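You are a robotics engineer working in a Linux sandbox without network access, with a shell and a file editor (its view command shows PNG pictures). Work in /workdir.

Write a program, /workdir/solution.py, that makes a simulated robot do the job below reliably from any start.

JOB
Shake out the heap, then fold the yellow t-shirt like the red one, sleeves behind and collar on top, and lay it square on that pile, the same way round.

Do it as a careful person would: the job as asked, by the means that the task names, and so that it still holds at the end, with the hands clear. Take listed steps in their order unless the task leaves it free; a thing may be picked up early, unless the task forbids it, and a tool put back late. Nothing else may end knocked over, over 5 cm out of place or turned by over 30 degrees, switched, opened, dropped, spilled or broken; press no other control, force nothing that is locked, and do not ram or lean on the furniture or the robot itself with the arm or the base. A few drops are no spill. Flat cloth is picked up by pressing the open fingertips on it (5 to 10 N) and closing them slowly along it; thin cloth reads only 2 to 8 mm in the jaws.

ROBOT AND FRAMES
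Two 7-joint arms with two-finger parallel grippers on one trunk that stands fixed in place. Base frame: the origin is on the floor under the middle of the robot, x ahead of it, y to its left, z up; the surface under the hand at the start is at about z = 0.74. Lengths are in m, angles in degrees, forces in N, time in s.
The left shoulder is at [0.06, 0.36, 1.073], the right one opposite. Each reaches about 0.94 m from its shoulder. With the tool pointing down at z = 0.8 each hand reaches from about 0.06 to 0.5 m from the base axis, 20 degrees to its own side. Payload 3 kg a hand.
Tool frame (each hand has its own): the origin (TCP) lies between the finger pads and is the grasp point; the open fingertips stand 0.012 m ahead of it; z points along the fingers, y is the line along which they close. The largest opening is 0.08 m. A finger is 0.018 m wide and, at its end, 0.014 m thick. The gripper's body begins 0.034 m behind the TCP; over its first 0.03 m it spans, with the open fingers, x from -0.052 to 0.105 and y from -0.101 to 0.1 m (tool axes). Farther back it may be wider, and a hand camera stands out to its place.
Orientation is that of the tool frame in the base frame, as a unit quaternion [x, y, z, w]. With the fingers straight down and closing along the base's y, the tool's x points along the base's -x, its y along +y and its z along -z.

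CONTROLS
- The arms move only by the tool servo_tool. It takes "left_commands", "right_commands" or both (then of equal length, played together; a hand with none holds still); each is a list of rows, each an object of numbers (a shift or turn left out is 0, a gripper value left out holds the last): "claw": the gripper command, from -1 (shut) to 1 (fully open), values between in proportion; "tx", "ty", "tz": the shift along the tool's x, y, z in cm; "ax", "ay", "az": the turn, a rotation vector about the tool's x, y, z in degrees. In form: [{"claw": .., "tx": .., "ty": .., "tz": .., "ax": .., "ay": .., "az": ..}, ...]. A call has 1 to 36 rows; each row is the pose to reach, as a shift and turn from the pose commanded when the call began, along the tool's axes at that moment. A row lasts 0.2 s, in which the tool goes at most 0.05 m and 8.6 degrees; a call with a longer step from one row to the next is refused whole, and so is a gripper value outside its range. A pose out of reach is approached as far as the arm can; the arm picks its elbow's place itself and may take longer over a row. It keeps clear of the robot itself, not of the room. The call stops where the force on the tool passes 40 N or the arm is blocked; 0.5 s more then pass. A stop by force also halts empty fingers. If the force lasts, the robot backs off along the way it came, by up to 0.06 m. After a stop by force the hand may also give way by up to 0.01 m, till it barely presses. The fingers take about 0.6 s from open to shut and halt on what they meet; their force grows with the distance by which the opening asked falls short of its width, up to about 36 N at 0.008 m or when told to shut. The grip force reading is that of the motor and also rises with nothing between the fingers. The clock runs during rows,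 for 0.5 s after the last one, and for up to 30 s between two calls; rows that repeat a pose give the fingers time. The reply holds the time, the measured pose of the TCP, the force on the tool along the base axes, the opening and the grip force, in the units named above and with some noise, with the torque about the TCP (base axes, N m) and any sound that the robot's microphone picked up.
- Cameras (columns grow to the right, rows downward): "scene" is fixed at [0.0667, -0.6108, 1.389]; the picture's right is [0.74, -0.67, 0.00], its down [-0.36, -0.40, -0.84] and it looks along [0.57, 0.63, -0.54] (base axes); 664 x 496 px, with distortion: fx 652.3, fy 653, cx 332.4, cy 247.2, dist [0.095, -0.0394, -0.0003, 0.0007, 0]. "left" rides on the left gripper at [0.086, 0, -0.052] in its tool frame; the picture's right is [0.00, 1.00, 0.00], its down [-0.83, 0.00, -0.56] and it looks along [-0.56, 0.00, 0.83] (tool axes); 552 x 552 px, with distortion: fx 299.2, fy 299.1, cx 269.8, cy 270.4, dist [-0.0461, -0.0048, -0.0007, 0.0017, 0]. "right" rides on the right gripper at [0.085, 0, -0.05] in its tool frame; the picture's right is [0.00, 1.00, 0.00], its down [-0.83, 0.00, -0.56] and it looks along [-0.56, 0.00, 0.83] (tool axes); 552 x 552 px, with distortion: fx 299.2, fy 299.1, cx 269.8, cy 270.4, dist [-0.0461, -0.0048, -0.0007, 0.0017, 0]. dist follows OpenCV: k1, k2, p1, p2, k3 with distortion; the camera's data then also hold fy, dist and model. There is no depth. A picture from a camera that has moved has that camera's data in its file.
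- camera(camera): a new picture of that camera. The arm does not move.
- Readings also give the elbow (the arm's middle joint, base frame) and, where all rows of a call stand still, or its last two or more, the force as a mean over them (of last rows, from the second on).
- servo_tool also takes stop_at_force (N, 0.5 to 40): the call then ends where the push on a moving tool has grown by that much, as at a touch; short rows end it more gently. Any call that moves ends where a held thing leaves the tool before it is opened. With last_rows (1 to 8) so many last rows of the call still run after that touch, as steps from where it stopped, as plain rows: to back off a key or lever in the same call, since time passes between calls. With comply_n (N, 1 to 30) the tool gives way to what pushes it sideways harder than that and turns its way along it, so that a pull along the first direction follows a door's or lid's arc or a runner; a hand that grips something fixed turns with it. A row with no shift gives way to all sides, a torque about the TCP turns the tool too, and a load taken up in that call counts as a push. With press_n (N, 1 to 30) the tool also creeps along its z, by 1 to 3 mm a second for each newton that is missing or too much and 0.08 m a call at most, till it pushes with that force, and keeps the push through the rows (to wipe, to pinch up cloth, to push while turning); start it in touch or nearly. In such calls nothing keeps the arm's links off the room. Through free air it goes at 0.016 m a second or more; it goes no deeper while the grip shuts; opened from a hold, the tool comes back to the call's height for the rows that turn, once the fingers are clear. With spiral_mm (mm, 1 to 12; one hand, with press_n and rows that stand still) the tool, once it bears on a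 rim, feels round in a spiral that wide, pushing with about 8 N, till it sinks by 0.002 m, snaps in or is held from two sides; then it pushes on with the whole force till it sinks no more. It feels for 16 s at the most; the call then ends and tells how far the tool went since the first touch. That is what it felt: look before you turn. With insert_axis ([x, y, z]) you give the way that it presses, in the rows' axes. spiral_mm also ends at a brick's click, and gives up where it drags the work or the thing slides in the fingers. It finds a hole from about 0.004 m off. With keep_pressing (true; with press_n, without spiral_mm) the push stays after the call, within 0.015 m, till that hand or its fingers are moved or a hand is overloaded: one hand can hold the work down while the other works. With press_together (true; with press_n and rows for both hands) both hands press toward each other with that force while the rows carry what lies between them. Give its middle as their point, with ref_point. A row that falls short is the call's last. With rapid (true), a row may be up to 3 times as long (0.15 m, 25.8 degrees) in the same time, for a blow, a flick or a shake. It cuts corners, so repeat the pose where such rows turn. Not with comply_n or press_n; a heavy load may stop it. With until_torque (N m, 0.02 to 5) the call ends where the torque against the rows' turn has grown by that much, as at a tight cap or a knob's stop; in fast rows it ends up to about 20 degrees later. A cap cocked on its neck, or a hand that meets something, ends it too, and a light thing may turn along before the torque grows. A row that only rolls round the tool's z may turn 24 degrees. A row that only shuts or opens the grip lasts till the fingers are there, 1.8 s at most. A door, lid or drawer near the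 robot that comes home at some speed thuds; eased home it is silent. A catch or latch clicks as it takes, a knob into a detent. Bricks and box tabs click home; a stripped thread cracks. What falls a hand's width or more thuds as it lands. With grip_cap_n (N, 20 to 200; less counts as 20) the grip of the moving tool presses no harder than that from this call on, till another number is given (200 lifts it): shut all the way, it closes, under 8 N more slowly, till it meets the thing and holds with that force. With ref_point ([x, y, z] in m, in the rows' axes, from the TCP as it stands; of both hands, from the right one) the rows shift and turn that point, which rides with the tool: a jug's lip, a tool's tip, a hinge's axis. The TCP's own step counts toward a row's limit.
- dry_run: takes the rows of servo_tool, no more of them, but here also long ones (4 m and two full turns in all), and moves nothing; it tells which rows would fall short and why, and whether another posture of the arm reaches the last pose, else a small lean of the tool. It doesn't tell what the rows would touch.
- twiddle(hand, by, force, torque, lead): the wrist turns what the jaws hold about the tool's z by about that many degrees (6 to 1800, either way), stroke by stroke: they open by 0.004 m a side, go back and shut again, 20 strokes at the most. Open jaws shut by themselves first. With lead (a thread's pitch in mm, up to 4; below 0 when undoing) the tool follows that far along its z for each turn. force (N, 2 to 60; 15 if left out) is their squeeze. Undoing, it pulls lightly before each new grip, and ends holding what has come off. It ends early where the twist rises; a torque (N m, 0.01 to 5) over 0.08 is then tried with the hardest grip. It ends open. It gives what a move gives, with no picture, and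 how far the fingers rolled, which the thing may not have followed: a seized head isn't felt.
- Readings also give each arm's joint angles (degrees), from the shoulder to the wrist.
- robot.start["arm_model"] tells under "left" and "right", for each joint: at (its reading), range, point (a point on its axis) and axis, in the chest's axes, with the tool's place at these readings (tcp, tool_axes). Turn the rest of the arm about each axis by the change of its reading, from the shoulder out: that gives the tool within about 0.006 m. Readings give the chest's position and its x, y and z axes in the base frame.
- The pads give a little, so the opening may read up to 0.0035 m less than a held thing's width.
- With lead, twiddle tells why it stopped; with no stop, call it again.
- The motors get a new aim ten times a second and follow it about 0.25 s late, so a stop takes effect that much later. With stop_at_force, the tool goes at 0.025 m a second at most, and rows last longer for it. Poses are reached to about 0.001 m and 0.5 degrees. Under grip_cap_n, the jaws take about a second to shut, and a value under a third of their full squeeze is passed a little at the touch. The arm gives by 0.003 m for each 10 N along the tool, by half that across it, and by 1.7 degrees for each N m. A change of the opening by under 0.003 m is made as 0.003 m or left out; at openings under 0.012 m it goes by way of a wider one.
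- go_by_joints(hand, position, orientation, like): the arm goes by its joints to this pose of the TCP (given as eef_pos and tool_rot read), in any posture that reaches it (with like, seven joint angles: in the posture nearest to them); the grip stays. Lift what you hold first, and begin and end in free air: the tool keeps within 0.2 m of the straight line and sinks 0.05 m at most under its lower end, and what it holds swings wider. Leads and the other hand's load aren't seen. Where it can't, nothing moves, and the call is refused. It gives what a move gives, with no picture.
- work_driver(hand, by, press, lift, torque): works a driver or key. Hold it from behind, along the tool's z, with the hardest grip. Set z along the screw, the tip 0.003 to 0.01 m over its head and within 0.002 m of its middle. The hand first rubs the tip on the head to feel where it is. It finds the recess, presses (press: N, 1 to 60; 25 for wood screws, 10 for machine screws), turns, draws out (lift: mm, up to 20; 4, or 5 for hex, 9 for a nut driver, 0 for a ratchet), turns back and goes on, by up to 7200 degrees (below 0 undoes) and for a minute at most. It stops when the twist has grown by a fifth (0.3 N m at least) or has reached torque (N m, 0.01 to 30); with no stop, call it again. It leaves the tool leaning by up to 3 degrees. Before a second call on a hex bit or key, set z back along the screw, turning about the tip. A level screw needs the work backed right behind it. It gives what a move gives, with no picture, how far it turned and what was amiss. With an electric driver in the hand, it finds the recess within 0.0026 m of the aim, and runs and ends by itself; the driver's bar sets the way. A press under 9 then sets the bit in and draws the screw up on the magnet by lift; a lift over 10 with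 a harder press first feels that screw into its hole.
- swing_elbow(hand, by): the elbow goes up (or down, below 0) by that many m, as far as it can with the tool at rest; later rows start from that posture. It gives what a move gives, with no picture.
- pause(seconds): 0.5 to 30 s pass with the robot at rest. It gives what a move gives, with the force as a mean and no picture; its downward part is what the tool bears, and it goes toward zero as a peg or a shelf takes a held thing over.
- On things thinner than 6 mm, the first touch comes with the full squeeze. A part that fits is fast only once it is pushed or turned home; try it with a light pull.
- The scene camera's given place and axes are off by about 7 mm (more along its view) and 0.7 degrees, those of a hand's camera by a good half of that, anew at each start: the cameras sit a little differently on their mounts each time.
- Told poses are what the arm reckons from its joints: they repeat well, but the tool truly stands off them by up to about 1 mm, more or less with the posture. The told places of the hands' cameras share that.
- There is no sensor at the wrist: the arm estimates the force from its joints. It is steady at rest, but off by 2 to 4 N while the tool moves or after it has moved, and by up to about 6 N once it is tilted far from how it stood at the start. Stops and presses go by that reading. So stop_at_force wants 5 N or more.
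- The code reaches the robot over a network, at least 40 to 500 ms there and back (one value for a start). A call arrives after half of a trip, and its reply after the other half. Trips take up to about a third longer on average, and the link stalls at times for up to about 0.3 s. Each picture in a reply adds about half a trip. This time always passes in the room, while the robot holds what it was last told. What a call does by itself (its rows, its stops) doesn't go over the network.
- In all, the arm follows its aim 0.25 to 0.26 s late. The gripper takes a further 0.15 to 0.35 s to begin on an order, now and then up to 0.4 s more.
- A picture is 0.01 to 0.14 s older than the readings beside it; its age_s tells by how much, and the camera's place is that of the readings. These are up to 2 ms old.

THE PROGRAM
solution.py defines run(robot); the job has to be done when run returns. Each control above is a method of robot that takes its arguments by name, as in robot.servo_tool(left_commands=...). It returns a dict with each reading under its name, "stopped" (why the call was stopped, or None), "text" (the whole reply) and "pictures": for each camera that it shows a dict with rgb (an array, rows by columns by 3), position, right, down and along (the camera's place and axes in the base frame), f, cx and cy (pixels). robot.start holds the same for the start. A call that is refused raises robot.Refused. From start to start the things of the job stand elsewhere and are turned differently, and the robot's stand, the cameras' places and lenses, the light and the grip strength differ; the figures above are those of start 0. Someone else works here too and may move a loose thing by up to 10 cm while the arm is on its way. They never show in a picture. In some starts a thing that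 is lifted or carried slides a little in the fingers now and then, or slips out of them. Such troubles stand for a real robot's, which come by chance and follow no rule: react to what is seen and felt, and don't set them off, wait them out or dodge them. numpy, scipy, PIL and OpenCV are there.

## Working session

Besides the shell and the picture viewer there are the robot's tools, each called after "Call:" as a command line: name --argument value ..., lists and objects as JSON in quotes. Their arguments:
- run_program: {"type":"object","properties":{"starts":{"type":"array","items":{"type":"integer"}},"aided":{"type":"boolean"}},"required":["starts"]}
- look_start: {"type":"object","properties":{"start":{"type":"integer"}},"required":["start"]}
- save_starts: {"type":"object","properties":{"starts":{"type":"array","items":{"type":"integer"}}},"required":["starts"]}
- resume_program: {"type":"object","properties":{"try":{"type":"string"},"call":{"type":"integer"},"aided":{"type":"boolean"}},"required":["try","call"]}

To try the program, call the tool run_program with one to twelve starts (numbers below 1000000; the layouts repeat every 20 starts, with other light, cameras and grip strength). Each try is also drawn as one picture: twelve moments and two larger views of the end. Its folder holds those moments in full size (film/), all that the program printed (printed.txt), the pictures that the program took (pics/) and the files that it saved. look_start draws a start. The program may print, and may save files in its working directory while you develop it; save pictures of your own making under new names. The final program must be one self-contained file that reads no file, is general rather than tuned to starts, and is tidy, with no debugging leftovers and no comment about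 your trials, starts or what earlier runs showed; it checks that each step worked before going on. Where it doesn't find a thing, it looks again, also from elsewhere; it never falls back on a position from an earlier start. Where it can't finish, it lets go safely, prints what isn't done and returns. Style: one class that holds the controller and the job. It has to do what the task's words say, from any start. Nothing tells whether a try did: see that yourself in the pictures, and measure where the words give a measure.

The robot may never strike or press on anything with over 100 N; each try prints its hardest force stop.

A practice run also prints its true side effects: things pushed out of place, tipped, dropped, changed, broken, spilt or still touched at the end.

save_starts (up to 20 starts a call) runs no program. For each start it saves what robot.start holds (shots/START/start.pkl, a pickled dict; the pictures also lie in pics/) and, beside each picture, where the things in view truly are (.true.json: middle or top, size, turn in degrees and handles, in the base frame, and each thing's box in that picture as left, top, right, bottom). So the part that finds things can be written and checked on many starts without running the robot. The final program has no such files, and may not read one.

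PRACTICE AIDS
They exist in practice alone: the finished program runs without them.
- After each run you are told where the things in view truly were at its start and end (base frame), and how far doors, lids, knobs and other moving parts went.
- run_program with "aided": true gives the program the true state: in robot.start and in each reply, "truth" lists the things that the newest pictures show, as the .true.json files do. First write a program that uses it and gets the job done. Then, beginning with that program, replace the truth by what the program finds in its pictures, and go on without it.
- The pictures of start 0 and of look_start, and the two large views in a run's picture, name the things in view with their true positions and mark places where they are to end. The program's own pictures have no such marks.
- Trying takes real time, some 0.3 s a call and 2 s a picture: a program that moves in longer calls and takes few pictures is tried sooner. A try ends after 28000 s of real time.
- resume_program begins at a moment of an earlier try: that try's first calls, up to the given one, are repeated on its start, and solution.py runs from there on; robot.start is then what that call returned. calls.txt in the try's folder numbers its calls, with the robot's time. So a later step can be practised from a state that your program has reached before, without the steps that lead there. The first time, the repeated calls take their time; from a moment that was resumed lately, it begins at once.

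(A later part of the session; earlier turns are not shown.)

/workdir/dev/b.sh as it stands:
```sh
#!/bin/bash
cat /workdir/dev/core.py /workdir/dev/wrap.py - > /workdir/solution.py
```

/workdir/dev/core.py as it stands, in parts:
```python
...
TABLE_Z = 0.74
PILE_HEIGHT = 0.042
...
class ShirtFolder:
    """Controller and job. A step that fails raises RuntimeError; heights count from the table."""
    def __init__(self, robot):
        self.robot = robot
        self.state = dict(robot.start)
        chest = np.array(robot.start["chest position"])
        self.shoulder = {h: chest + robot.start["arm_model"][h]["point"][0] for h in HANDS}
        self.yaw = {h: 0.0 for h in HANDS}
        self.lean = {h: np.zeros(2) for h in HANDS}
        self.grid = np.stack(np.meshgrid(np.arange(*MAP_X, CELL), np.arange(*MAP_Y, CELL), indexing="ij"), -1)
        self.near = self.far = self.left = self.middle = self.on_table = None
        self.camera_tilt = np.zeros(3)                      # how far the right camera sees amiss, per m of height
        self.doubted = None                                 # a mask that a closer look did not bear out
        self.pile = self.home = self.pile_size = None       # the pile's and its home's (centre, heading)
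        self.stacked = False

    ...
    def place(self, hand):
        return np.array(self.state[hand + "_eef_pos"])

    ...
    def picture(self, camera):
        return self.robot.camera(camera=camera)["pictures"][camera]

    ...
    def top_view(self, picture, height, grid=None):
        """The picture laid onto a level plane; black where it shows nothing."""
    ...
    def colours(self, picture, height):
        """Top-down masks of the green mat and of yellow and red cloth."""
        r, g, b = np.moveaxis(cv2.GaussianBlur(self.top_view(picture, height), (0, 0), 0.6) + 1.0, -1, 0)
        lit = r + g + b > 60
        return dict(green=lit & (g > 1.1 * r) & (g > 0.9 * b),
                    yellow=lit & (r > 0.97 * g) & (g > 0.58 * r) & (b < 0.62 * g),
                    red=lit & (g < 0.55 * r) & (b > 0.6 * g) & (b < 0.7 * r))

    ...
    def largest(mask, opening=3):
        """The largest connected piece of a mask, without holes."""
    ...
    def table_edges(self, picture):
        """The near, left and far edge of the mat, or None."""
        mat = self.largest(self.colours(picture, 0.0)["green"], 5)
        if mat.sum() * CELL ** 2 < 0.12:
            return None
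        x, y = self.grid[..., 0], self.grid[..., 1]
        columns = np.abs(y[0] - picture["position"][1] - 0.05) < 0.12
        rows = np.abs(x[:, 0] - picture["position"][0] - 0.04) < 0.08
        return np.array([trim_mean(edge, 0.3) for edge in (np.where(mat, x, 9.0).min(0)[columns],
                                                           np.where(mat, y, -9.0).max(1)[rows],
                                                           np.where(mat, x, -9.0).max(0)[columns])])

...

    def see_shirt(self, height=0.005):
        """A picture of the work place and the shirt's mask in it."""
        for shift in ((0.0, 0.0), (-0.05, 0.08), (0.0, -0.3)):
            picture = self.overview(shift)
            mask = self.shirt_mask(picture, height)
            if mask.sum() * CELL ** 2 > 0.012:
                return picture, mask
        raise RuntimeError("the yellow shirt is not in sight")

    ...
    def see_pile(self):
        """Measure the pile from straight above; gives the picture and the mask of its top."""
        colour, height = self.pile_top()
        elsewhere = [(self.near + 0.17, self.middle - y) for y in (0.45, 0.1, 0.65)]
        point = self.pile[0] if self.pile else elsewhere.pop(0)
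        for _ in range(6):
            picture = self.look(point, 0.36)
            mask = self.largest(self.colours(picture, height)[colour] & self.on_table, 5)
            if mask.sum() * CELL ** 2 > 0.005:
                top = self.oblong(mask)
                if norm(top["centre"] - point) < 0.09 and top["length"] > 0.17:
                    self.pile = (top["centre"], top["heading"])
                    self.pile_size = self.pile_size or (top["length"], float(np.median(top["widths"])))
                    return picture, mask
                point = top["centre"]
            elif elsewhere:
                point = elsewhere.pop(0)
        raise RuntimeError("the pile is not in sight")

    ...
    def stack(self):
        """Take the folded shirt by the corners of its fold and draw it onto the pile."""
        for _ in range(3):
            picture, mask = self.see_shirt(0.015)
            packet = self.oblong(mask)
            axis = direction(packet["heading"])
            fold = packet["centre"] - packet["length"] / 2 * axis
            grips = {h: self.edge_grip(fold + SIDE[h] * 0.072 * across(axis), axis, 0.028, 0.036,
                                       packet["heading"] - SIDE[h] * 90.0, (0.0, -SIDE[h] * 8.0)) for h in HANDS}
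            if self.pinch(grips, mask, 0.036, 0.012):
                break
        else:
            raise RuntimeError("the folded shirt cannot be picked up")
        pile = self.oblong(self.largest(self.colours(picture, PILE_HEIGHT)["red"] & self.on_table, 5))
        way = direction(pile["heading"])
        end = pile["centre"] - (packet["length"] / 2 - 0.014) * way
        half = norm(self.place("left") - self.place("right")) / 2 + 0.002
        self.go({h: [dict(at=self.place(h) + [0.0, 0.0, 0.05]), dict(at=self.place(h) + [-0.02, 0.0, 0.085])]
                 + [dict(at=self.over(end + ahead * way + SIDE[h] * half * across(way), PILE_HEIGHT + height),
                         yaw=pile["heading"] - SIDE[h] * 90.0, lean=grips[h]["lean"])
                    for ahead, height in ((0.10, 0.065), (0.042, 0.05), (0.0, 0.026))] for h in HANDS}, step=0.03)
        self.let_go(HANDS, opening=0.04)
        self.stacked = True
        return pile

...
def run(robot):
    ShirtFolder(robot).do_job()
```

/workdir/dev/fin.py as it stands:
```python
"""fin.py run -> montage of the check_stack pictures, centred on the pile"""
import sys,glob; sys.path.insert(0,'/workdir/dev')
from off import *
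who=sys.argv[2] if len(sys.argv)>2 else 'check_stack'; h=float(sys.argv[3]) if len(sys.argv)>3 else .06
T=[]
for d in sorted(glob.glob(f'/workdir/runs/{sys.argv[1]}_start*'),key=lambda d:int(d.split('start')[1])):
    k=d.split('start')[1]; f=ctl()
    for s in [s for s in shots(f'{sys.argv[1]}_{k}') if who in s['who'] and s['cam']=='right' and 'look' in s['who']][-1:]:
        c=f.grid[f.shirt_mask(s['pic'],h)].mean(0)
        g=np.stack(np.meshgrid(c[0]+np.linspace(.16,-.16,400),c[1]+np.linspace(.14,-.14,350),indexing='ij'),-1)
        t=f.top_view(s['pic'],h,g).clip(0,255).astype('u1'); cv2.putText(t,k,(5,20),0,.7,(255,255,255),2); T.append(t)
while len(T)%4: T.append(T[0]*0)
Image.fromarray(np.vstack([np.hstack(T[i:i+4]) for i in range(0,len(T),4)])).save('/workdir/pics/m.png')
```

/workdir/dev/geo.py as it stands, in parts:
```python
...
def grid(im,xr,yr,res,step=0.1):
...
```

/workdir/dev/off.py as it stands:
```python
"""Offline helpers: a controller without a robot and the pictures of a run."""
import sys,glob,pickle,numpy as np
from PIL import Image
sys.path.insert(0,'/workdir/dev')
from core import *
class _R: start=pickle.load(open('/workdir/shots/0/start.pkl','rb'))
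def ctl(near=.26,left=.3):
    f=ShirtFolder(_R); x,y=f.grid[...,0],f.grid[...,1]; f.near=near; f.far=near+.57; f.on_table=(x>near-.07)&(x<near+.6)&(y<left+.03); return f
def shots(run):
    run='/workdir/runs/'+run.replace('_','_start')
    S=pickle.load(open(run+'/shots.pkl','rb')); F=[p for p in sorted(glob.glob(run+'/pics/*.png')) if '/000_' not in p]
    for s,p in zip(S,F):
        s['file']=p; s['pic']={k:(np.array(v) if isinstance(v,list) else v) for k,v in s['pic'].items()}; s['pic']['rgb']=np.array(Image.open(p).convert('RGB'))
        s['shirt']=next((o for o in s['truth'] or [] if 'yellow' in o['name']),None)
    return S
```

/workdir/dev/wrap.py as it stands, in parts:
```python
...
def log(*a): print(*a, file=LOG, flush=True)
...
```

View /workdir/pics/m.png

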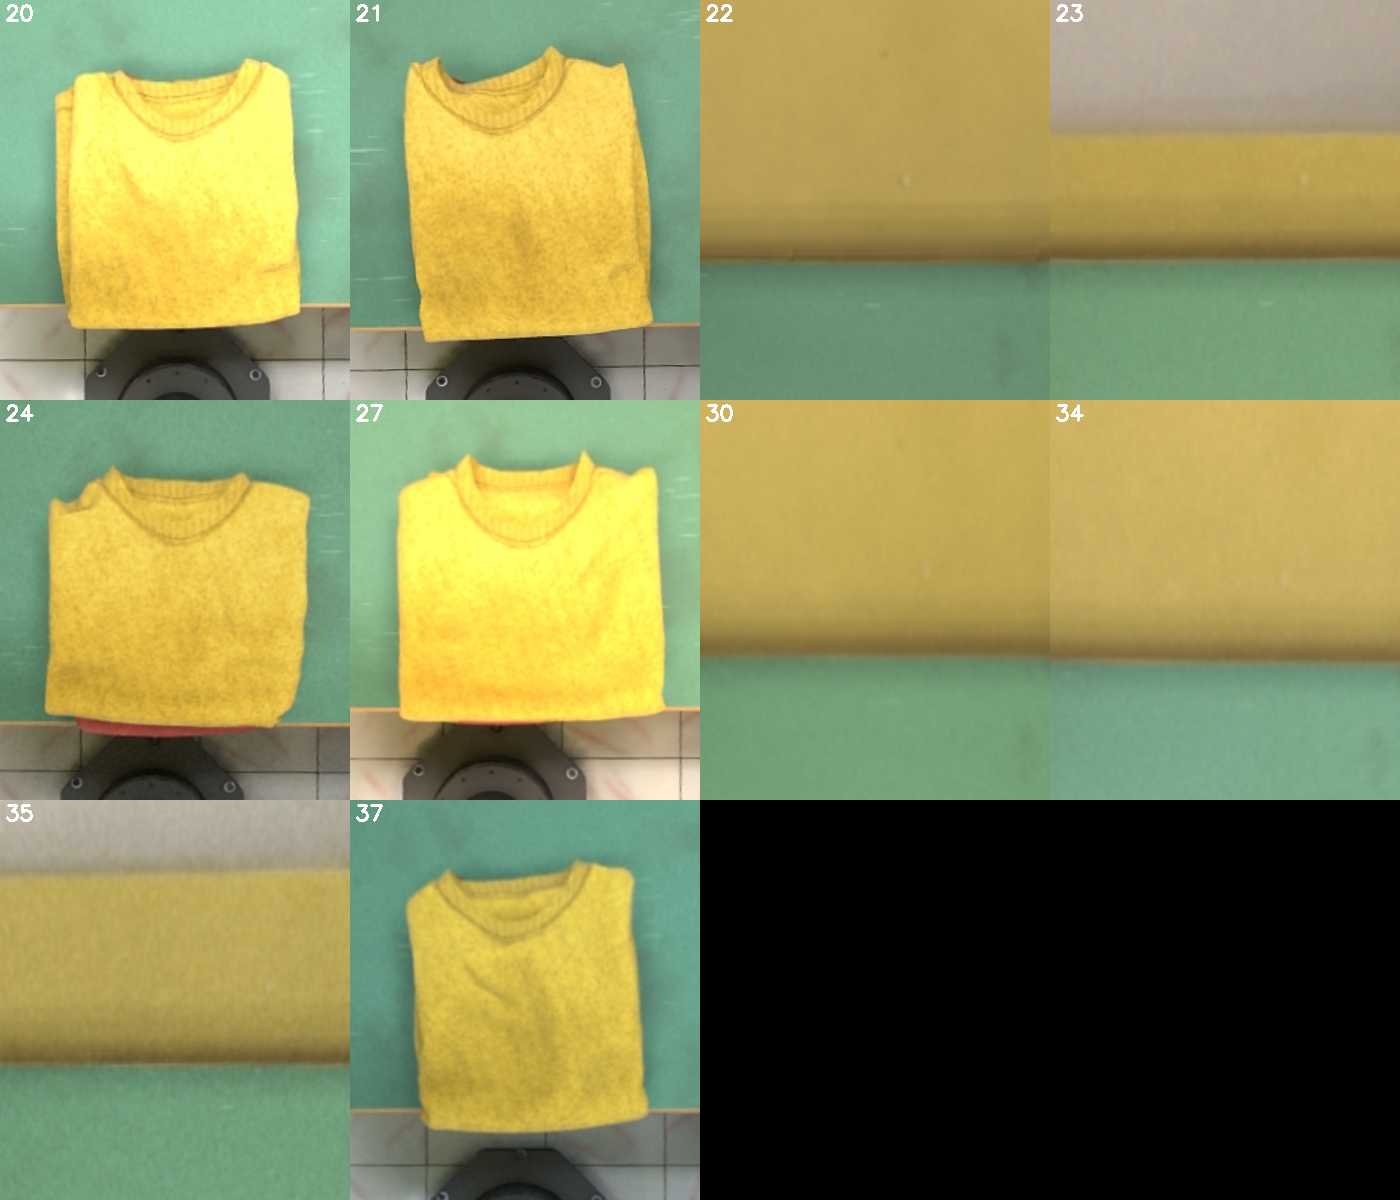

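```bash
cd /workdir; python - <<'E'
s=open('dev/core.py').read()
s=s.replace('''        x, y = self.grid[..., 0], self.grid[..., 1]
        self.on_table = (x > self.near - 0.07) & (x < self.far - 0.01) & (y < self.left + 0.03)

    def shirt_mask(self, picture, height):
        return self.largest(self.colours(picture, height)["yellow"] & self.on_table, 4)
''','''
    def cloth_mask(self, picture, height, colour="yellow"):
        """The largest piece of cloth of a colour, leaving out the wall and what stands along it beside the work place."""
        x, y = self.grid[..., 0], self.grid[..., 1]
        eye = picture["position"] - (0.0, 0.0, TABLE_Z)
        foot = eye[0] + (x - eye[0]) * eye[2] / (eye[2] - height)
        back = np.where(y > self.middle - 0.4, self.far - 0.01, self.far - 0.22)
        on_table = (x > self.near - 0.09) & (foot < back) & (y < self.left + 0.03)
        return self.largest(self.colours(picture, height)[colour] & on_table, 4)
''')
s=s.replace('self.largest(self.colours(picture, height)[colour] & self.on_table, 5)','self.cloth_mask(picture, height, colour)')
s=s.replace('self.largest(self.colours(picture, PILE_HEIGHT)["red"] & self.on_table, 5)','self.cloth_mask(picture, PILE_HEIGHT, "red")')
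s=s.replace('self.shirt_mask(','self.cloth_mask(').replace(' = self.on_table = None',' = None')
open('dev/core.py','w').write(s)
s=open('dev/off.py').read()
s=s.replace('''def ctl(near=.26,left=.3):
    f=ShirtFolder(_R); x,y=f.grid[...,0],f.grid[...,1]; f.near=near; f.far=near+.57; f.on_table=(x>near-.07)&(x<near+.6)&(y<left+.03); return f''','''def ctl(run=None):
    f=ShirtFolder(_R); f.near,f.far,f.left=.26,.83,.3
    if run:
        l=[l for l in open('/workdir/runs/'+run.replace('_','_start')+'/log.txt') if '= survey' in l][0]
        f.near,f.far,f.left,t=eval(l.split('survey')[1]); f.camera_tilt=np.array(t)
    f.middle=min(f.left-.235,0); return f''')
s=s.replace('''        s['shirt']=''','''        if 'look' in s['who'] and 'survey' not in s['who']: s['pic']['position']=s['pic']['position']-tilt*(s['pic']['position'][2]-.74)
        s['shirt']=''').replace("    run='/workdir/runs/'+run.replace('_','_start')\n","    tilt=ctl(run).camera_tilt if run>='023' else 0; run='/workdir/runs/'+run.replace('_','_start')\n")
open('dev/off.py','w').write(s)
s=open('dev/fin.py').read().replace("f=ctl()","f=ctl(f'{sys.argv[1]}_{k}')").replace('shirt_mask','cloth_mask'); open('dev/fin.py','w').write(s)
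E
python dev/fin.py 023; for s in 20 21 22 23 24 25 27 28 30 34 35 37; do echo "== $s"; grep -E "= check_packet|= stack|= flat_shirt  \{|= neckline" runs/023_start$s/log.txt | cut -c1-230 ; done
```

```text
== 20
  = flat_shirt  {neck=[0.321,0.001] axis=[1.0,-0.021] length=0.433}
  = neckline  0.009
  = neckline  0.081
  = check_packet  {centre=[0.677,-0.006] heading=-2.034 length=0.220 widths=[0.186,0.186,0.188,0.188,0.188,0.186,0.186,0.184,0.182,0.182,0.18,0.18,0.176,0.174,0.172] collar=0.081}
  = stack  {centre=[0.403,-0.003] heading=0.392 length=0.211 widths=[0.164,0.164,0.164,0.166,0.166,0.168,0.168,0.17,0.17,0.17,0.17,0.17,0.17,0.172,0.172]}
== 21
  = flat_shirt  {neck=[0.321,-0.003] axis=[1.0,0.015] length=0.440}
  = neckline  0.016
  = neckline  0.099
  = check_packet  {centre=[0.691,-0.002] heading=3.319 length=0.235 widths=[0.19,0.191,0.19,0.19,0.19,0.19,0.188,0.186,0.184,0.184,0.183,0.183,0.18,0.173,0.172] collar=0.099}
  = stack  {centre=[0.423,-0.031] heading=5.643 length=0.212 widths=[0.165,0.163,0.165,0.165,0.167,0.169,0.169,0.171,0.169,0.171,0.171,0.173,0.171,0.171,0.173]}
  = neckline  0.138
  = check_packet  {centre=[0.423,-0.029] heading=5.271 length=0.227 widths=[0.181,0.185,0.185,0.187,0.189,0.189,0.191,0.189,0.189,0.189,0.187,0.185,0.185,0.183,0.181] collar=0.138}
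== 22
  = flat_shirt  {neck=[0.274,0.002] axis=[1.0,-0.008] length=0.433}
  = neckline  0.014
  = neckline  0.113
  = check_packet  {centre=[0.626,0.002] heading=-4.331 length=0.218 widths=[0.203,0.213,0.231,0.239,0.235,0.229,0.224,0.218,0.212,0.206,0.198,0.194,0.192,0.192,0.19] collar=0.113}
  = stack  {centre=[0.358,0.005] heading=-2.215 length=0.213 widths=[0.164,0.164,0.166,0.166,0.168,0.168,0.168,0.17,0.17,0.172,0.172,0.172,0.172,0.174,0.174]}
== 23
  = flat_shirt  {neck=[0.282,-0.008] axis=[0.999,0.039] length=0.426}
  = neckline  0.007
  = neckline  0.065
  = check_packet  {centre=[0.617,0.011] heading=3.081 length=0.207 widths=[0.212,0.211,0.209,0.208,0.207,0.204,0.202,0.202,0.2,0.198,0.197,0.194,0.192,0.19,0.19] collar=0.065}
  = stack  {centre=[0.356,-0.011] heading=5.296 length=0.211 widths=[0.161,0.161,0.163,0.163,0.165,0.167,0.167,0.167,0.169,0.169,0.171,0.169,0.171,0.169,0.171]}
== 24
  = flat_shirt  {neck=[0.332,-0.018] axis=[1.0,-0.032] length=0.431}
  = neckline  0.010
  = neckline  0.017
  = check_packet  {centre=[0.675,-0.023] heading=-0.331 length=0.202 widths=[0.208,0.21,0.21,0.206,0.204,0.204,0.204,0.206,0.204,0.202,0.202,0.198,0.198,0.198,0.198] collar=0.017}
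  = stack  {centre=[0.414,-0.028] heading=1.254 length=0.210 widths=[0.16,0.162,0.162,0.164,0.166,0.168,0.168,0.168,0.168,0.168,0.168,0.17,0.17,0.17,0.172]}
== 25
  = flat_shirt  {neck=[0.271,0.011] axis=[0.999,-0.038] length=0.428}
  = neckline  0.060
  = flat_shirt  {neck=[0.279,0.002] axis=[1.0,-0.017] length=0.427}
  = neckline  0.013
== 27
  = flat_shirt  {neck=[0.328,-0.059] axis=[1.0,-0.02] length=0.431}
  = neckline  0.097
  = flat_shirt  {neck=[0.337,-0.065] axis=[1.0,-0.009] length=0.438}
  = neckline  0.017
  = neckline  0.063
  = check_packet  {centre=[0.683,-0.064] heading=0.596 length=0.219 widths=[0.212,0.21,0.21,0.21,0.208,0.206,0.206,0.206,0.204,0.2,0.2,0.2,0.198,0.196,0.196] collar=0.063}
  = stack  {centre=[0.412,-0.075] heading=2.855 length=0.214 widths=[0.162,0.164,0.164,0.166,0.166,0.168,0.17,0.17,0.17,0.17,0.172,0.172,0.17,0.172,0.172]}
  = neckline  0.100
  = check_packet  {centre=[0.393,-0.077] heading=1.010 length=0.244 widths=[0.208,0.208,0.21,0.21,0.208,0.21,0.208,0.208,0.208,0.208,0.208,0.206,0.206,0.204,0.204] collar=0.100}
== 28
  = flat_shirt  {neck=[0.278,-0.003] axis=[0.999,-0.034] length=0.423}
  = neckline  0.102
== 30
  = flat_shirt  {neck=[0.267,-0.008] axis=[1.0,0.014] length=0.442}
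  = neckline  0.077
  = flat_shirt  {neck=[0.277,0.002] axis=[1.0,-0.006] length=0.445}
  = neckline  0.009
  = neckline  0.029
  = check_packet  {centre=[0.623,-0.004] heading=-1.908 length=0.208 widths=[0.216,0.216,0.216,0.216,0.216,0.216,0.216,0.216,0.218,0.216,0.214,0.212,0.212,0.21,0.21] collar=0.029}
  = stack  {centre=[0.361,-0.003] heading=0.172 length=0.214 widths=[0.164,0.166,0.166,0.166,0.17,0.17,0.17,0.17,0.172,0.174,0.174,0.174,0.174,0.174,0.174]}
  = neckline  0.093
  = check_packet  {centre=[0.365,-0.005] heading=0.884 length=0.220 widths=[0.212,0.214,0.216,0.216,0.218,0.218,0.216,0.218,0.216,0.216,0.216,0.214,0.212,0.212,0.212] collar=0.093}
== 34
  = flat_shirt  {neck=[0.272,-0.001] axis=[1.0,0.001] length=0.438}
  = neckline  0.008
  = neckline  0.052
  = check_packet  {centre=[0.627,0.005] heading=2.671 length=0.225 widths=[0.194,0.194,0.194,0.194,0.194,0.194,0.192,0.192,0.194,0.192,0.192,0.19,0.188,0.186,0.186] collar=0.052}
  = stack  {centre=[0.358,-0.017] heading=5.044 length=0.213 widths=[0.163,0.165,0.166,0.165,0.167,0.169,0.171,0.169,0.169,0.171,0.171,0.173,0.171,0.173,0.173]}
  = neckline  0.090
  = check_packet  {centre=[0.354,-0.015] heading=4.147 length=0.221 widths=[0.191,0.191,0.191,0.193,0.193,0.193,0.195,0.195,0.195,0.193,0.195,0.193,0.191,0.193,0.193] collar=0.090}
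== 35
  = flat_shirt  {neck=[0.28,-0.003] axis=[0.997,-0.077] length=0.428}
  = neckline  0.056
  = flat_shirt  {neck=[0.288,-0.021] axis=[1.0,0.007] length=0.434}
  = neckline  0.015
  = neckline  0.028
  = check_packet  {centre=[0.624,-0.021] heading=-1.515 length=0.197 widths=[0.192,0.19,0.19,0.19,0.19,0.188,0.188,0.188,0.186,0.184,0.182,0.182,0.182,0.182,0.186] collar=0.028}
  = stack  {centre=[0.366,-0.021] heading=0.291 length=0.208 widths=[0.162,0.162,0.162,0.162,0.166,0.166,0.168,0.168,0.168,0.17,0.17,0.17,0.17,0.172,0.172]}
== 37
  = flat_shirt  {neck=[0.372,-0.005] axis=[1.0,0.024] length=0.428}
  = neckline  0.014
  = neckline  0.064
  = check_packet  {centre=[0.722,0.005] heading=1.998 length=0.217 widths=[0.18,0.178,0.178,0.178,0.178,0.176,0.176,0.174,0.172,0.17,0.17,0.17,0.166,0.166,0.168] collar=0.064}
  = stack  {centre=[0.455,-0.011] heading=4.036 length=0.211 widths=[0.162,0.163,0.163,0.163,0.167,0.168,0.167,0.167,0.169,0.169,0.17,0.171,0.17,0.171,0.173]}
```

View /workdir/pics/m.png

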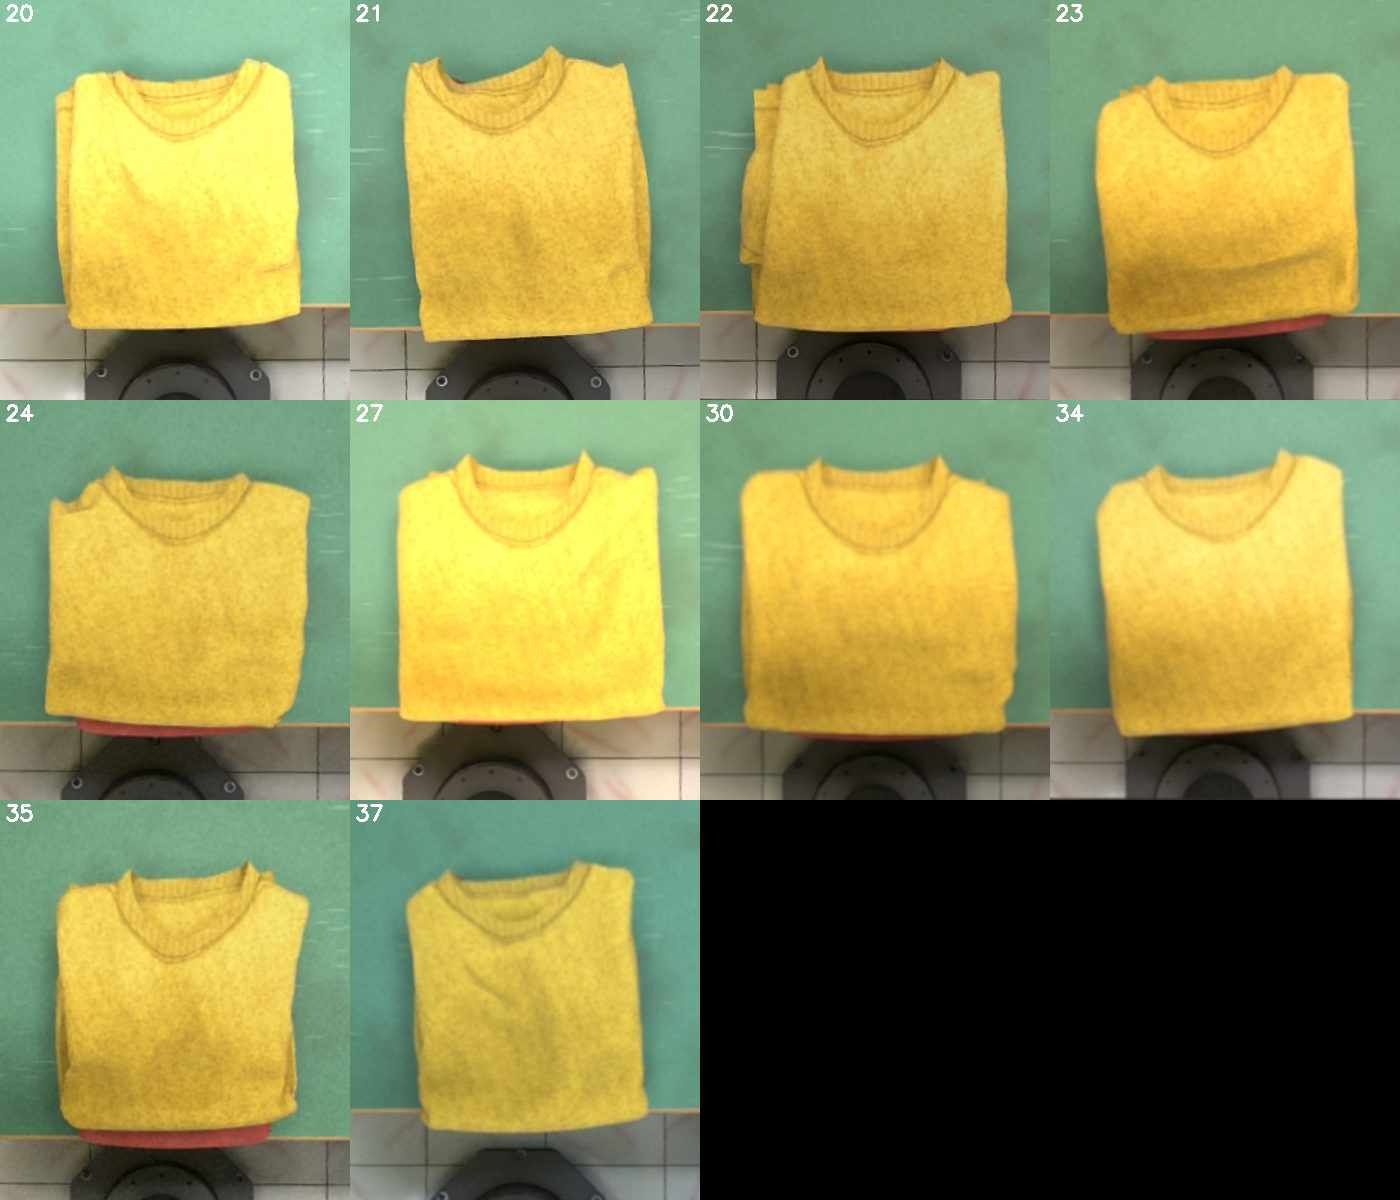

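```bash
cd /workdir; cat > dev/st.py <<'E'
"""st.py run who res_mm starts... -> one row per start of overview pictures taken within `who`"""
import sys,os; sys.path.insert(0,'/workdir/dev')
from off import *
run,who,res=sys.argv[1],sys.argv[2].split(','),float(sys.argv[3])/1000
R=[]; N=int(os.environ.get('N',4)); per=int(os.environ.get('PER',1)); W=float(os.environ.get('W',.23)); first=int(os.environ.get('FIRST',0))
for k in sys.argv[4:]:
    f=ctl(f'{run}_{k}'); T=[]
    g=np.stack(np.meshgrid(np.arange(f.near+.5,f.near-.03,-res)[:int(.52/res)],np.arange(f.middle+W,f.middle-W-.01,-res)[:int(2*W/res)],indexing='ij'),-1)
    for s in [s for s in shots(f'{run}_{k}') if any(w in s['who'] for w in who) and 'see_shirt' in s['who']][first:][:N]:
        t=f.top_view(s['pic'],.008,g); t=(t*min(1.3,215/np.percentile(t[...,0],97))).clip(0,255).astype('u1'); cv2.putText(t,f"{k}:{s['n']}",(3,14),0,.5,(255,255,255),1); T.append(t)
    T+=[np.zeros(g.shape[:2]+(3,),'u1')]*(N-len(T)); R.append(np.hstack(T))
while len(R)%per: R.append(R[0]*0)
Image.fromarray(np.vstack([np.hstack(R[i:i+per]) for i in range(0,len(R),per)])).save('/workdir/pics/m.png')
E
N=3 PER=2 W=.21 python dev/st.py 023 fold_sides,fold_across 1.6 20 21 22 23 24 27 30 34 35 37; for s in 22 30; do grep -E "flap|fold_" runs/023_start$s/log.txt | grep -v CAM| cut -c1-170 | head -34; done
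```

```text
36 get_ready/fold_sides t=81.4 r=805 R[0.499,-0.241,0.97] F[-0.1,0.5,-0.2] g80.0 j-25,9 
37 get_ready/fold_sides t=83.4 r=808 L[0.38,0.42,1.1] F[0.6,-0.7,-1.1] g80.0 j-5,-4 R[0.5,-0.24,0.97] F[-0.8,1.0,-0.7] g80.0 j15,0 
38 look/see_shirt/fold_sides t=85.5 r=811 L[0.38,0.42,1.1] F[0.7,-1.6,-1.1] g80.0 j-5,-3 R[0.501,-0.04,1.23] F[-0.9,0.7,-0.6] g80.0 j20,6 
40 pinch/flap/fold_sides t=88.0 r=816 L[0.668,0.148,0.769] F[-0.4,-0.4,-0.9] g35.2 j10,-12 R[0.381,-0.42,1.098] F[-1.1,0.9,-1.2] g80.0 j8,-12 
42 pinch/flap/fold_sides t=92.8 r=866 L[0.67,0.134,0.754] F[1.6,3.9,7.5] g4.0 j11,-12 
43 flap/fold_sides t=94.9 r=898 L[0.666,0.054,0.764] F[0.9,0.5,-0.5] g3.2 j18,-12 
44 let_go/flap/fold_sides t=97.2 r=924 L[0.666,0.014,0.883] F[1.0,-0.4,-0.6] g30.0 j20,-9 
45 pinch/flap/fold_sides t=99.5 r=932 L[0.379,0.42,1.099] F[0.7,-1.1,-0.3] g79.6 j-4,-4 R[0.666,-0.149,0.77] F[0.0,0.3,-0.4] g34.8 j20,1 
47 pinch/flap/fold_sides t=104.3 r=976 R[0.668,-0.135,0.754] F[-0.4,-1.7,8.4] g2.4 j21,1 
48 flap/fold_sides t=106.4 r=1001 R[0.665,-0.058,0.764] F[-0.4,-0.2,0.5] g2.4 j27,0 
49 let_go/flap/fold_sides t=108.7 r=1024 R[0.665,-0.018,0.883] F[0.3,-0.5,-0.7] g29.6 j30,0 
50 look/see_shirt/fold_sides t=110.7 r=1027 L[0.38,0.42,1.1] F[1.2,-0.1,-1.1] g79.6 j-4,-4 R[0.504,-0.039,1.231] F[0.9,-0.8,-0.1] g80.0 j29,8 
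52 look/see_shirt/fold_sides t=112.3 r=1030 L[0.38,0.42,1.1] F[1.0,-0.1,-1.0] g79.6 j-4,-4 R[0.502,-0.04,1.23] F[0.4,-1.0,0.2] g80.0 j29,8 
54 pinch/flap/fold_sides t=114.9 r=1040 L[0.409,0.193,0.771] F[0.9,0.1,-0.7] g35.2 j9,-25 R[0.381,-0.421,1.1] F[-0.5,0.7,-0.7] g80.0 j17,-17 
56 pinch/flap/fold_sides t=119.6 r=1098 L[0.408,0.178,0.755] F[0.2,4.6,8.1] g3.6 j14,-26 
57 flap/fold_sides t=122.9 r=1140 L[0.387,0.012,0.764] F[1.7,0.4,0.4] g3.6 j28,-24 
58 let_go/flap/fold_sides t=125.2 r=1168 L[0.383,-0.027,0.884] F[0.6,-0.3,-2.1] g30.4 j23,-9 
59 pinch/flap/fold_sides t=127.5 r=1192 L[0.38,0.42,1.099] F[1.9,-1.4,-1.3] g80.0 j4,-9 R[0.416,-0.213,0.771] F[-1.6,0.6,-0.5] g34.8 j22,-0 
61 pinch/flap/fold_sides t=130.5 r=1224 R[0.416,-0.212,0.754] F[-1.2,-0.6,0.7] g34.8 j20,-0 STOP stopped in row 10 (right hand): the force on the tool passed its limit at
62 let_go/pinch/flap t=132.7 r=1242 R[0.416,-0.212,0.874] F[1.9,0.4,-1.1] g34.8 j23,-1 
63 look/see_shirt/fold_sides t=134.7 r=1245 L[0.38,0.42,1.1] F[1.1,-0.9,-1.0] g80.0 j4,-9 R[0.503,-0.04,1.229] F[-0.9,-1.1,-1.8] g80.0 j27,8 
65 pinch/flap/fold_sides t=137.2 r=1253 L[0.38,0.42,1.1] F[0.4,0.4,-0.7] g80.0 j4,-9 R[0.416,-0.208,0.77] F[-0.4,-0.4,-1.6] g34.8 j22,-2 
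67 pinch/flap/fold_sides t=140.0 r=1274 R[0.417,-0.207,0.755] F[-0.3,0.5,-0.4] g34.8 j21,-2 STOP stopped in row 9 (right hand): the force on the tool passed its limit at 
68 let_go/pinch/flap t=142.2 r=1289 R[0.417,-0.207,0.874] F[0.1,0.2,-1.4] g34.8 j20,0 
69 look/see_shirt/fold_sides t=144.2 r=1292 L[0.38,0.42,1.1] F[0.4,-0.2,-1.2] g80.0 j4,-9 R[0.502,-0.041,1.23] F[-0.8,1.3,0.3] g80.0 j24,7 
71 pinch/flap/fold_sides t=146.7 r=1297 L[0.38,0.42,1.1] F[0.7,-0.7,-0.8] g80.0 j4,-9 R[0.415,-0.21,0.77] F[-1.4,-1.1,0.7] g35.2 j21,-3 
73 pinch/flap/fold_sides t=151.5 r=1345 R[0.413,-0.194,0.754] F[-1.0,-0.1,3.7] g3.2 j23,-2 
74 flap/fold_sides t=154.8 r=1381 R[0.388,0.007,0.765] F[-1.0,0.5,0.4] g3.2 j42,-8 
75 let_go/flap/fold_sides t=157.1 r=1403 R[0.383,0.047,0.885] F[0.3,0.1,-1.6] g30.0 j43,-3 
76 look/see_shirt/fold_sides t=158.8 r=1405 L[0.38,0.42,1.101] F[0.4,-0.8,-0.5] g80.0 j4,-9 R[0.501,-0.041,1.23] F[-1.2,0.6,-1.8] g80.0 j30,8 
  = fold_sides  None
78 look/see_shirt/fold_across t=160.4 r=1408 L[0.38,0.42,1.099] F[0.7,-1.0,-0.2] g80.0 j4,-9 R[0.502,-0.04,1.23] F[-1.9,0.6,-1.5] g80.0 j30,8 
80 get_ready/pinch/flap t=162.6 r=1413 L[0.501,0.24,0.97] F[0.7,0.0,-0.3] g80.0 j25,-2 R[0.5,-0.238,0.968] F[1.1,-0.3,-1.1] g80.0 j24,-0 
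81 get_ready/pinch/flap t=167.1 r=1420 L[0.501,0.24,0.969] F[1.1,-0.4,-1.2] g80.0 j25,-2 R[0.5,-0.24,0.97] F[0.1,2.0,0.3] g80.0 j-82,-50 
61 get_ready/fold_sides t=132.0 r=1169 R[0.5,-0.24,0.969] F[0.5,0.4,0.1] g80.0 j-78,-60 
62 get_ready/fold_sides t=136.2 r=1175 L[0.38,0.42,1.1] F[-0.8,1.8,-0.6] g80.0 j-0,-7 R[0.5,-0.24,0.97] F[-0.3,-0.4,0.3] g80.0 j14,-0 
63 look/see_shirt/fold_sides t=138.2 r=1178 L[0.38,0.42,1.1] F[0.2,0.9,-0.3] g80.0 j0,-6 R[0.502,-0.042,1.232] F[-1.1,-0.3,1.6] g80.0 j19,7 
65 pinch/flap/fold_sides t=140.7 r=1183 L[0.684,0.148,0.771] F[-0.5,0.1,0.9] g34.8 j14,-6 R[0.377,-0.42,1.1] F[0.6,0.0,1.0] g80.0 j8,-12 
67 pinch/flap/fold_sides t=145.5 r=1226 L[0.686,0.134,0.753] F[-1.3,2.8,8.2] g2.5 j15,-6 
68 flap/fold_sides t=147.5 r=1245 L[0.68,0.056,0.764] F[-0.5,0.5,-0.1] g2.5 j21,-7 
69 let_go/flap/fold_sides t=149.7 r=1267 L[0.681,0.016,0.883] F[0.0,0.6,-1.2] g30.5 j24,-6 
70 pinch/flap/fold_sides t=152.0 r=1276 L[0.38,0.419,1.101] F[1.0,0.5,0.1] g79.8 j1,-7 R[0.68,-0.147,0.771] F[0.1,0.1,0.5] g34.5 j21,3 
72 pinch/flap/fold_sides t=156.6 r=1320 R[0.682,-0.132,0.755] F[0.1,-3.1,8.6] g2.2 j22,3 
73 flap/fold_sides t=158.6 r=1342 R[0.68,-0.058,0.765] F[0.4,0.8,1.5] g2.2 j28,2 
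74 let_go/flap/fold_sides t=160.9 r=1359 R[0.681,-0.018,0.884] F[0.1,-0.6,1.2] g30.2 j30,2 
75 look/see_shirt/fold_sides t=162.8 r=1362 L[0.38,0.421,1.1] F[1.7,1.0,0.3] g79.8 j0,-7 R[0.501,-0.037,1.23] F[-0.9,0.4,2.2] g79.8 j31,8 
77 look/see_shirt/fold_sides t=164.3 r=1366 L[0.38,0.42,1.1] F[1.3,0.5,-0.6] g79.8 j0,-7 R[0.501,-0.04,1.229] F[-1.1,0.5,1.8] g79.8 j30,8 
79 pinch/flap/fold_sides t=166.7 r=1373 L[0.412,0.192,0.77] F[-1.1,0.6,-0.2] g34.5 j9,-25 R[0.379,-0.419,1.1] F[0.3,0.2,1.1] g79.8 j18,-18 
81 pinch/flap/fold_sides t=171.3 r=1422 L[0.41,0.177,0.755] F[-1.8,2.9,10.0] g3.5 j14,-26 
82 flap/fold_sides t=174.5 r=1461 L[0.39,0.016,0.765] F[1.3,-1.4,0.5] g3.5 j27,-24 
83 let_go/flap/fold_sides t=176.7 r=1483 L[0.385,-0.024,0.885] F[-0.5,-0.4,-0.3] g30.5 j23,-9 
84 pinch/flap/fold_sides t=179.0 r=1488 L[0.381,0.42,1.1] F[-0.2,0.9,-0.9] g80.0 j4,-9 R[0.41,-0.157,0.771] F[-0.3,0.6,1.4] g34.8 j28,-4 
86 pinch/flap/fold_sides t=183.7 r=1533 R[0.409,-0.142,0.757] F[-1.1,-3.4,9.5] g3.2 j30,-4 
87 flap/fold_sides t=185.7 r=1557 R[0.391,-0.046,0.765] F[-0.3,-0.3,1.4] g3.2 j40,-4 
88 let_go/flap/fold_sides t=187.9 r=1579 R[0.384,-0.007,0.885] F[1.2,-0.1,1.8] g30.2 j42,-1 
89 look/see_shirt/fold_sides t=189.6 r=1582 L[0.381,0.42,1.1] F[-0.5,-0.3,-0.8] g80.0 j4,-9 R[0.502,-0.039,1.229] F[0.0,0.3,2.1] g80.0 j33,8 
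  = fold_sides  None
91 look/see_shirt/fold_across t=191.1 r=1586 L[0.379,0.42,1.1] F[-0.6,-0.7,-0.6] g80.0 j4,-9 R[0.502,-0.039,1.231] F[-0.3,-0.4,2.2] g80.0 j33,8 
93 get_ready/pinch/flap t=193.1 r=1589 L[0.499,0.24,0.968] F[-0.4,0.8,-0.2] g80.0 j25,-2 R[0.5,-0.24,0.97] F[0.3,0.4,1.1] g80.0 j26,-2 
94 get_ready/pinch/flap t=197.5 r=1595 L[0.499,0.239,0.969] F[-0.6,0.4,0.2] g80.0 j25,-2 R[0.5,-0.24,0.97] F[-1.0,0.8,1.3] g80.0 j-82,-50 
95 pinch/flap/fold_across t=199.8 r=1602 L[0.312,0.074,0.773] F[-1.4,0.2,-0.1] g41.0 j39,47 R[0.313,-0.07,0.772] F[-0.4,0.6,0.9] g41.0 j-20,-83 
97 pinch/flap/fold_across t=204.4 r=1654 L[0.33,0.071,0.756] F[-2.3,0.0,6.3] g1.8 j37,46 R[0.33,-0.068,0.758] F[-3.3,1.9,7.6] g3.0 j-18,-85 
98 flap/fold_across t=208.0 r=1698 L[0.707,0.072,0.769] F[-1.6,-1.3,0.7] g1.8 j30,23 R[0.706,-0.075,0.772] F[-0.1,0.8,2.7] g2.5 j-16,-52 
99 let_go/flap/fold_across t=210.3 r=1727 L[0.733,0.071,0.888] F[0.0,0.1,-1.1] g29.7 j30,18 R[0.734,-0.076,0.892] F[-0.3,0.1,0.8] g29.5 j-18,-45 
100 look/see_shirt/fold_across t=213.4 r=1733 L[0.38,0.419,1.1] F[-2.0,-0.3,0.1] g80.0 j15,-16 R[0.502,-0.04,1.231] F[0.6,-0.7,0.8] g80.0 j-26,-3 
  = fold_across  {centre=[0.623,-0.004] heading=-1.908 length=0.208 widths=[0.216,0.216,0.216,0.216,0.216,0.216,0.216,0.216,0.218,0.216,0.214,0.212,0.212,0.21,0.21] colla
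```

View /workdir/pics/m.png

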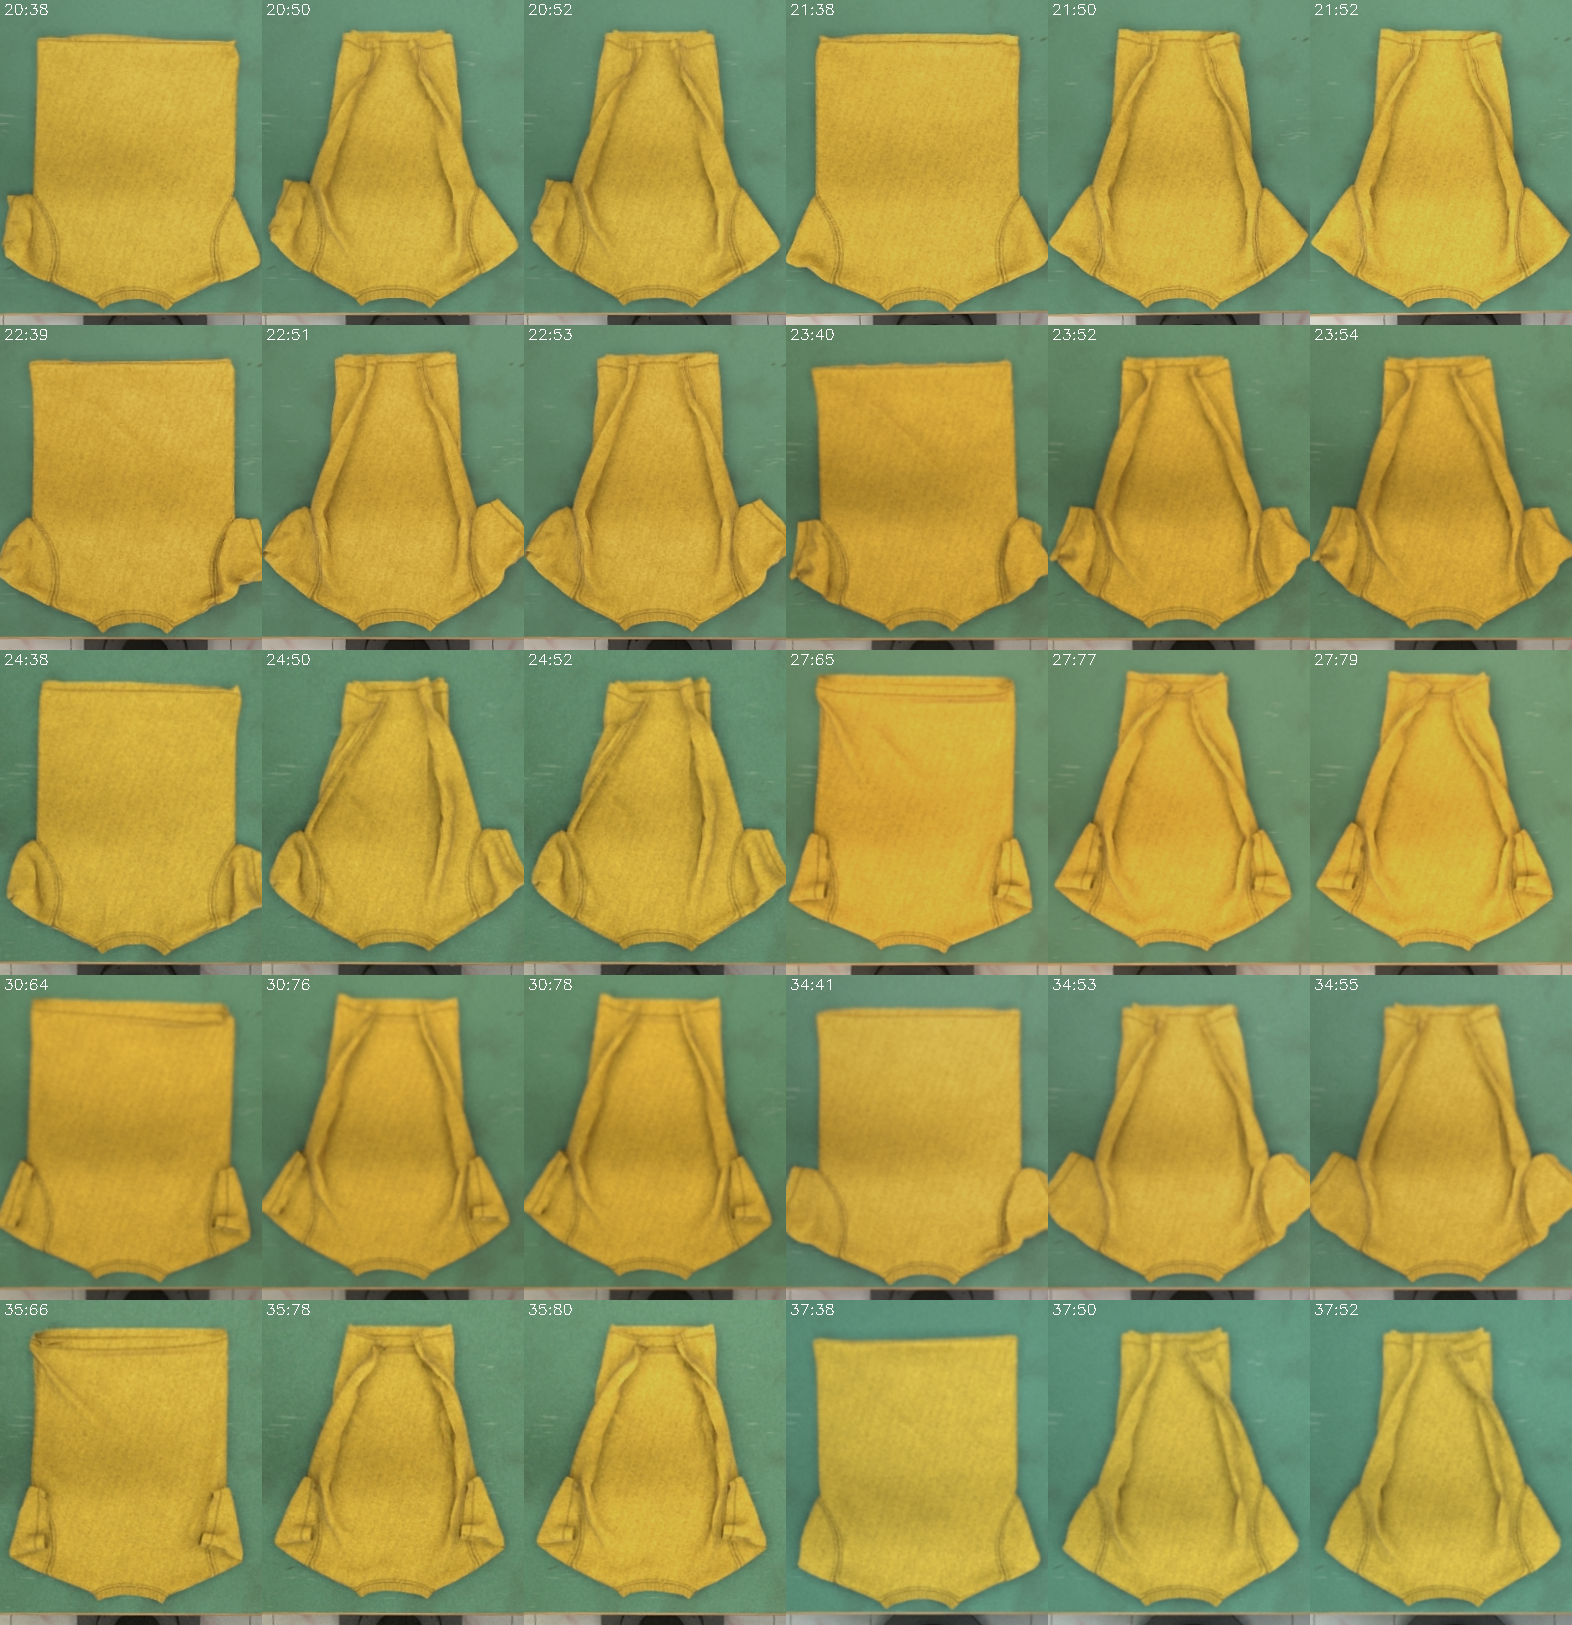

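```bash
cd /workdir; N=2 PER=4 W=.135 python dev/st.py 023 fold_across 1.4 20 21 22 23 24 27 30 34 35 37 25; for s in 20 21 22 23 24 27 30 34 35 37 25; do echo -n $s; grep -A1 -E "CAM.*fold_across" runs/023_start$s/log.txt | grep oblong | head -1; done
```

```text
20  = oblong  {centre=[0.545,-0.004] heading=-0.372 length=0.435 widths=[0.172,0.172,0.172,0.174,0.178,0.178,0.182,0.184,0.186,0.186,0.188,0.186,0.184,0.184,0.178]}
21  = oblong  {centre=[0.548,-0.007] heading=1.112 length=0.447 widths=[0.178,0.18,0.18,0.18,0.182,0.182,0.184,0.184,0.184,0.184,0.182,0.182,0.18,0.18,0.178]}
22  = oblong  {centre=[0.498,-0.001] heading=-0.602 length=0.442 widths=[0.166,0.174,0.2,0.212,0.216,0.192,0.192,0.198,0.198,0.196,0.196,0.196,0.192,0.192,0.192]}
23  = oblong  {centre=[0.501,0.006] heading=0.611 length=0.432 widths=[0.194,0.194,0.196,0.192,0.192,0.192,0.194,0.196,0.194,0.194,0.19,0.188,0.184,0.18,0.174]}
24  = oblong  {centre=[0.555,-0.019] heading=-1.287 length=0.433 widths=[0.2,0.196,0.194,0.19,0.184,0.184,0.184,0.184,0.186,0.186,0.184,0.178,0.174,0.172,0.166]}
27  = oblong  {centre=[0.559,-0.064] heading=0.048 length=0.442 widths=[0.206,0.206,0.204,0.204,0.206,0.206,0.204,0.204,0.202,0.2,0.196,0.192,0.186,0.176,0.164]}
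30  = oblong  {centre=[0.506,-0.0] heading=-0.539 length=0.447 widths=[0.208,0.21,0.21,0.206,0.206,0.206,0.208,0.204,0.206,0.206,0.202,0.202,0.202,0.202,0.196]}
34  = oblong  {centre=[0.495,0.0] heading=1.381 length=0.441 widths=[0.186,0.188,0.19,0.19,0.188,0.186,0.188,0.19,0.192,0.19,0.188,0.188,0.184,0.18,0.176]}
35  = oblong  {centre=[0.512,-0.019] heading=-0.633 length=0.434 widths=[0.2,0.196,0.196,0.192,0.192,0.192,0.194,0.192,0.192,0.192,0.19,0.19,0.184,0.178,0.168]}
37  = oblong  {centre=[0.594,0.003] heading=1.413 length=0.435 widths=[0.176,0.176,0.178,0.18,0.178,0.18,0.182,0.182,0.182,0.18,0.178,0.176,0.176,0.172,0.168]}
25  = oblong  {centre=[0.501,0.003] heading=-2.744 length=0.433 widths=[0.18,0.178,0.178,0.176,0.176,0.178,0.18,0.182,0.182,0.182,0.182,0.184,0.182,0.176,0.174]}
```

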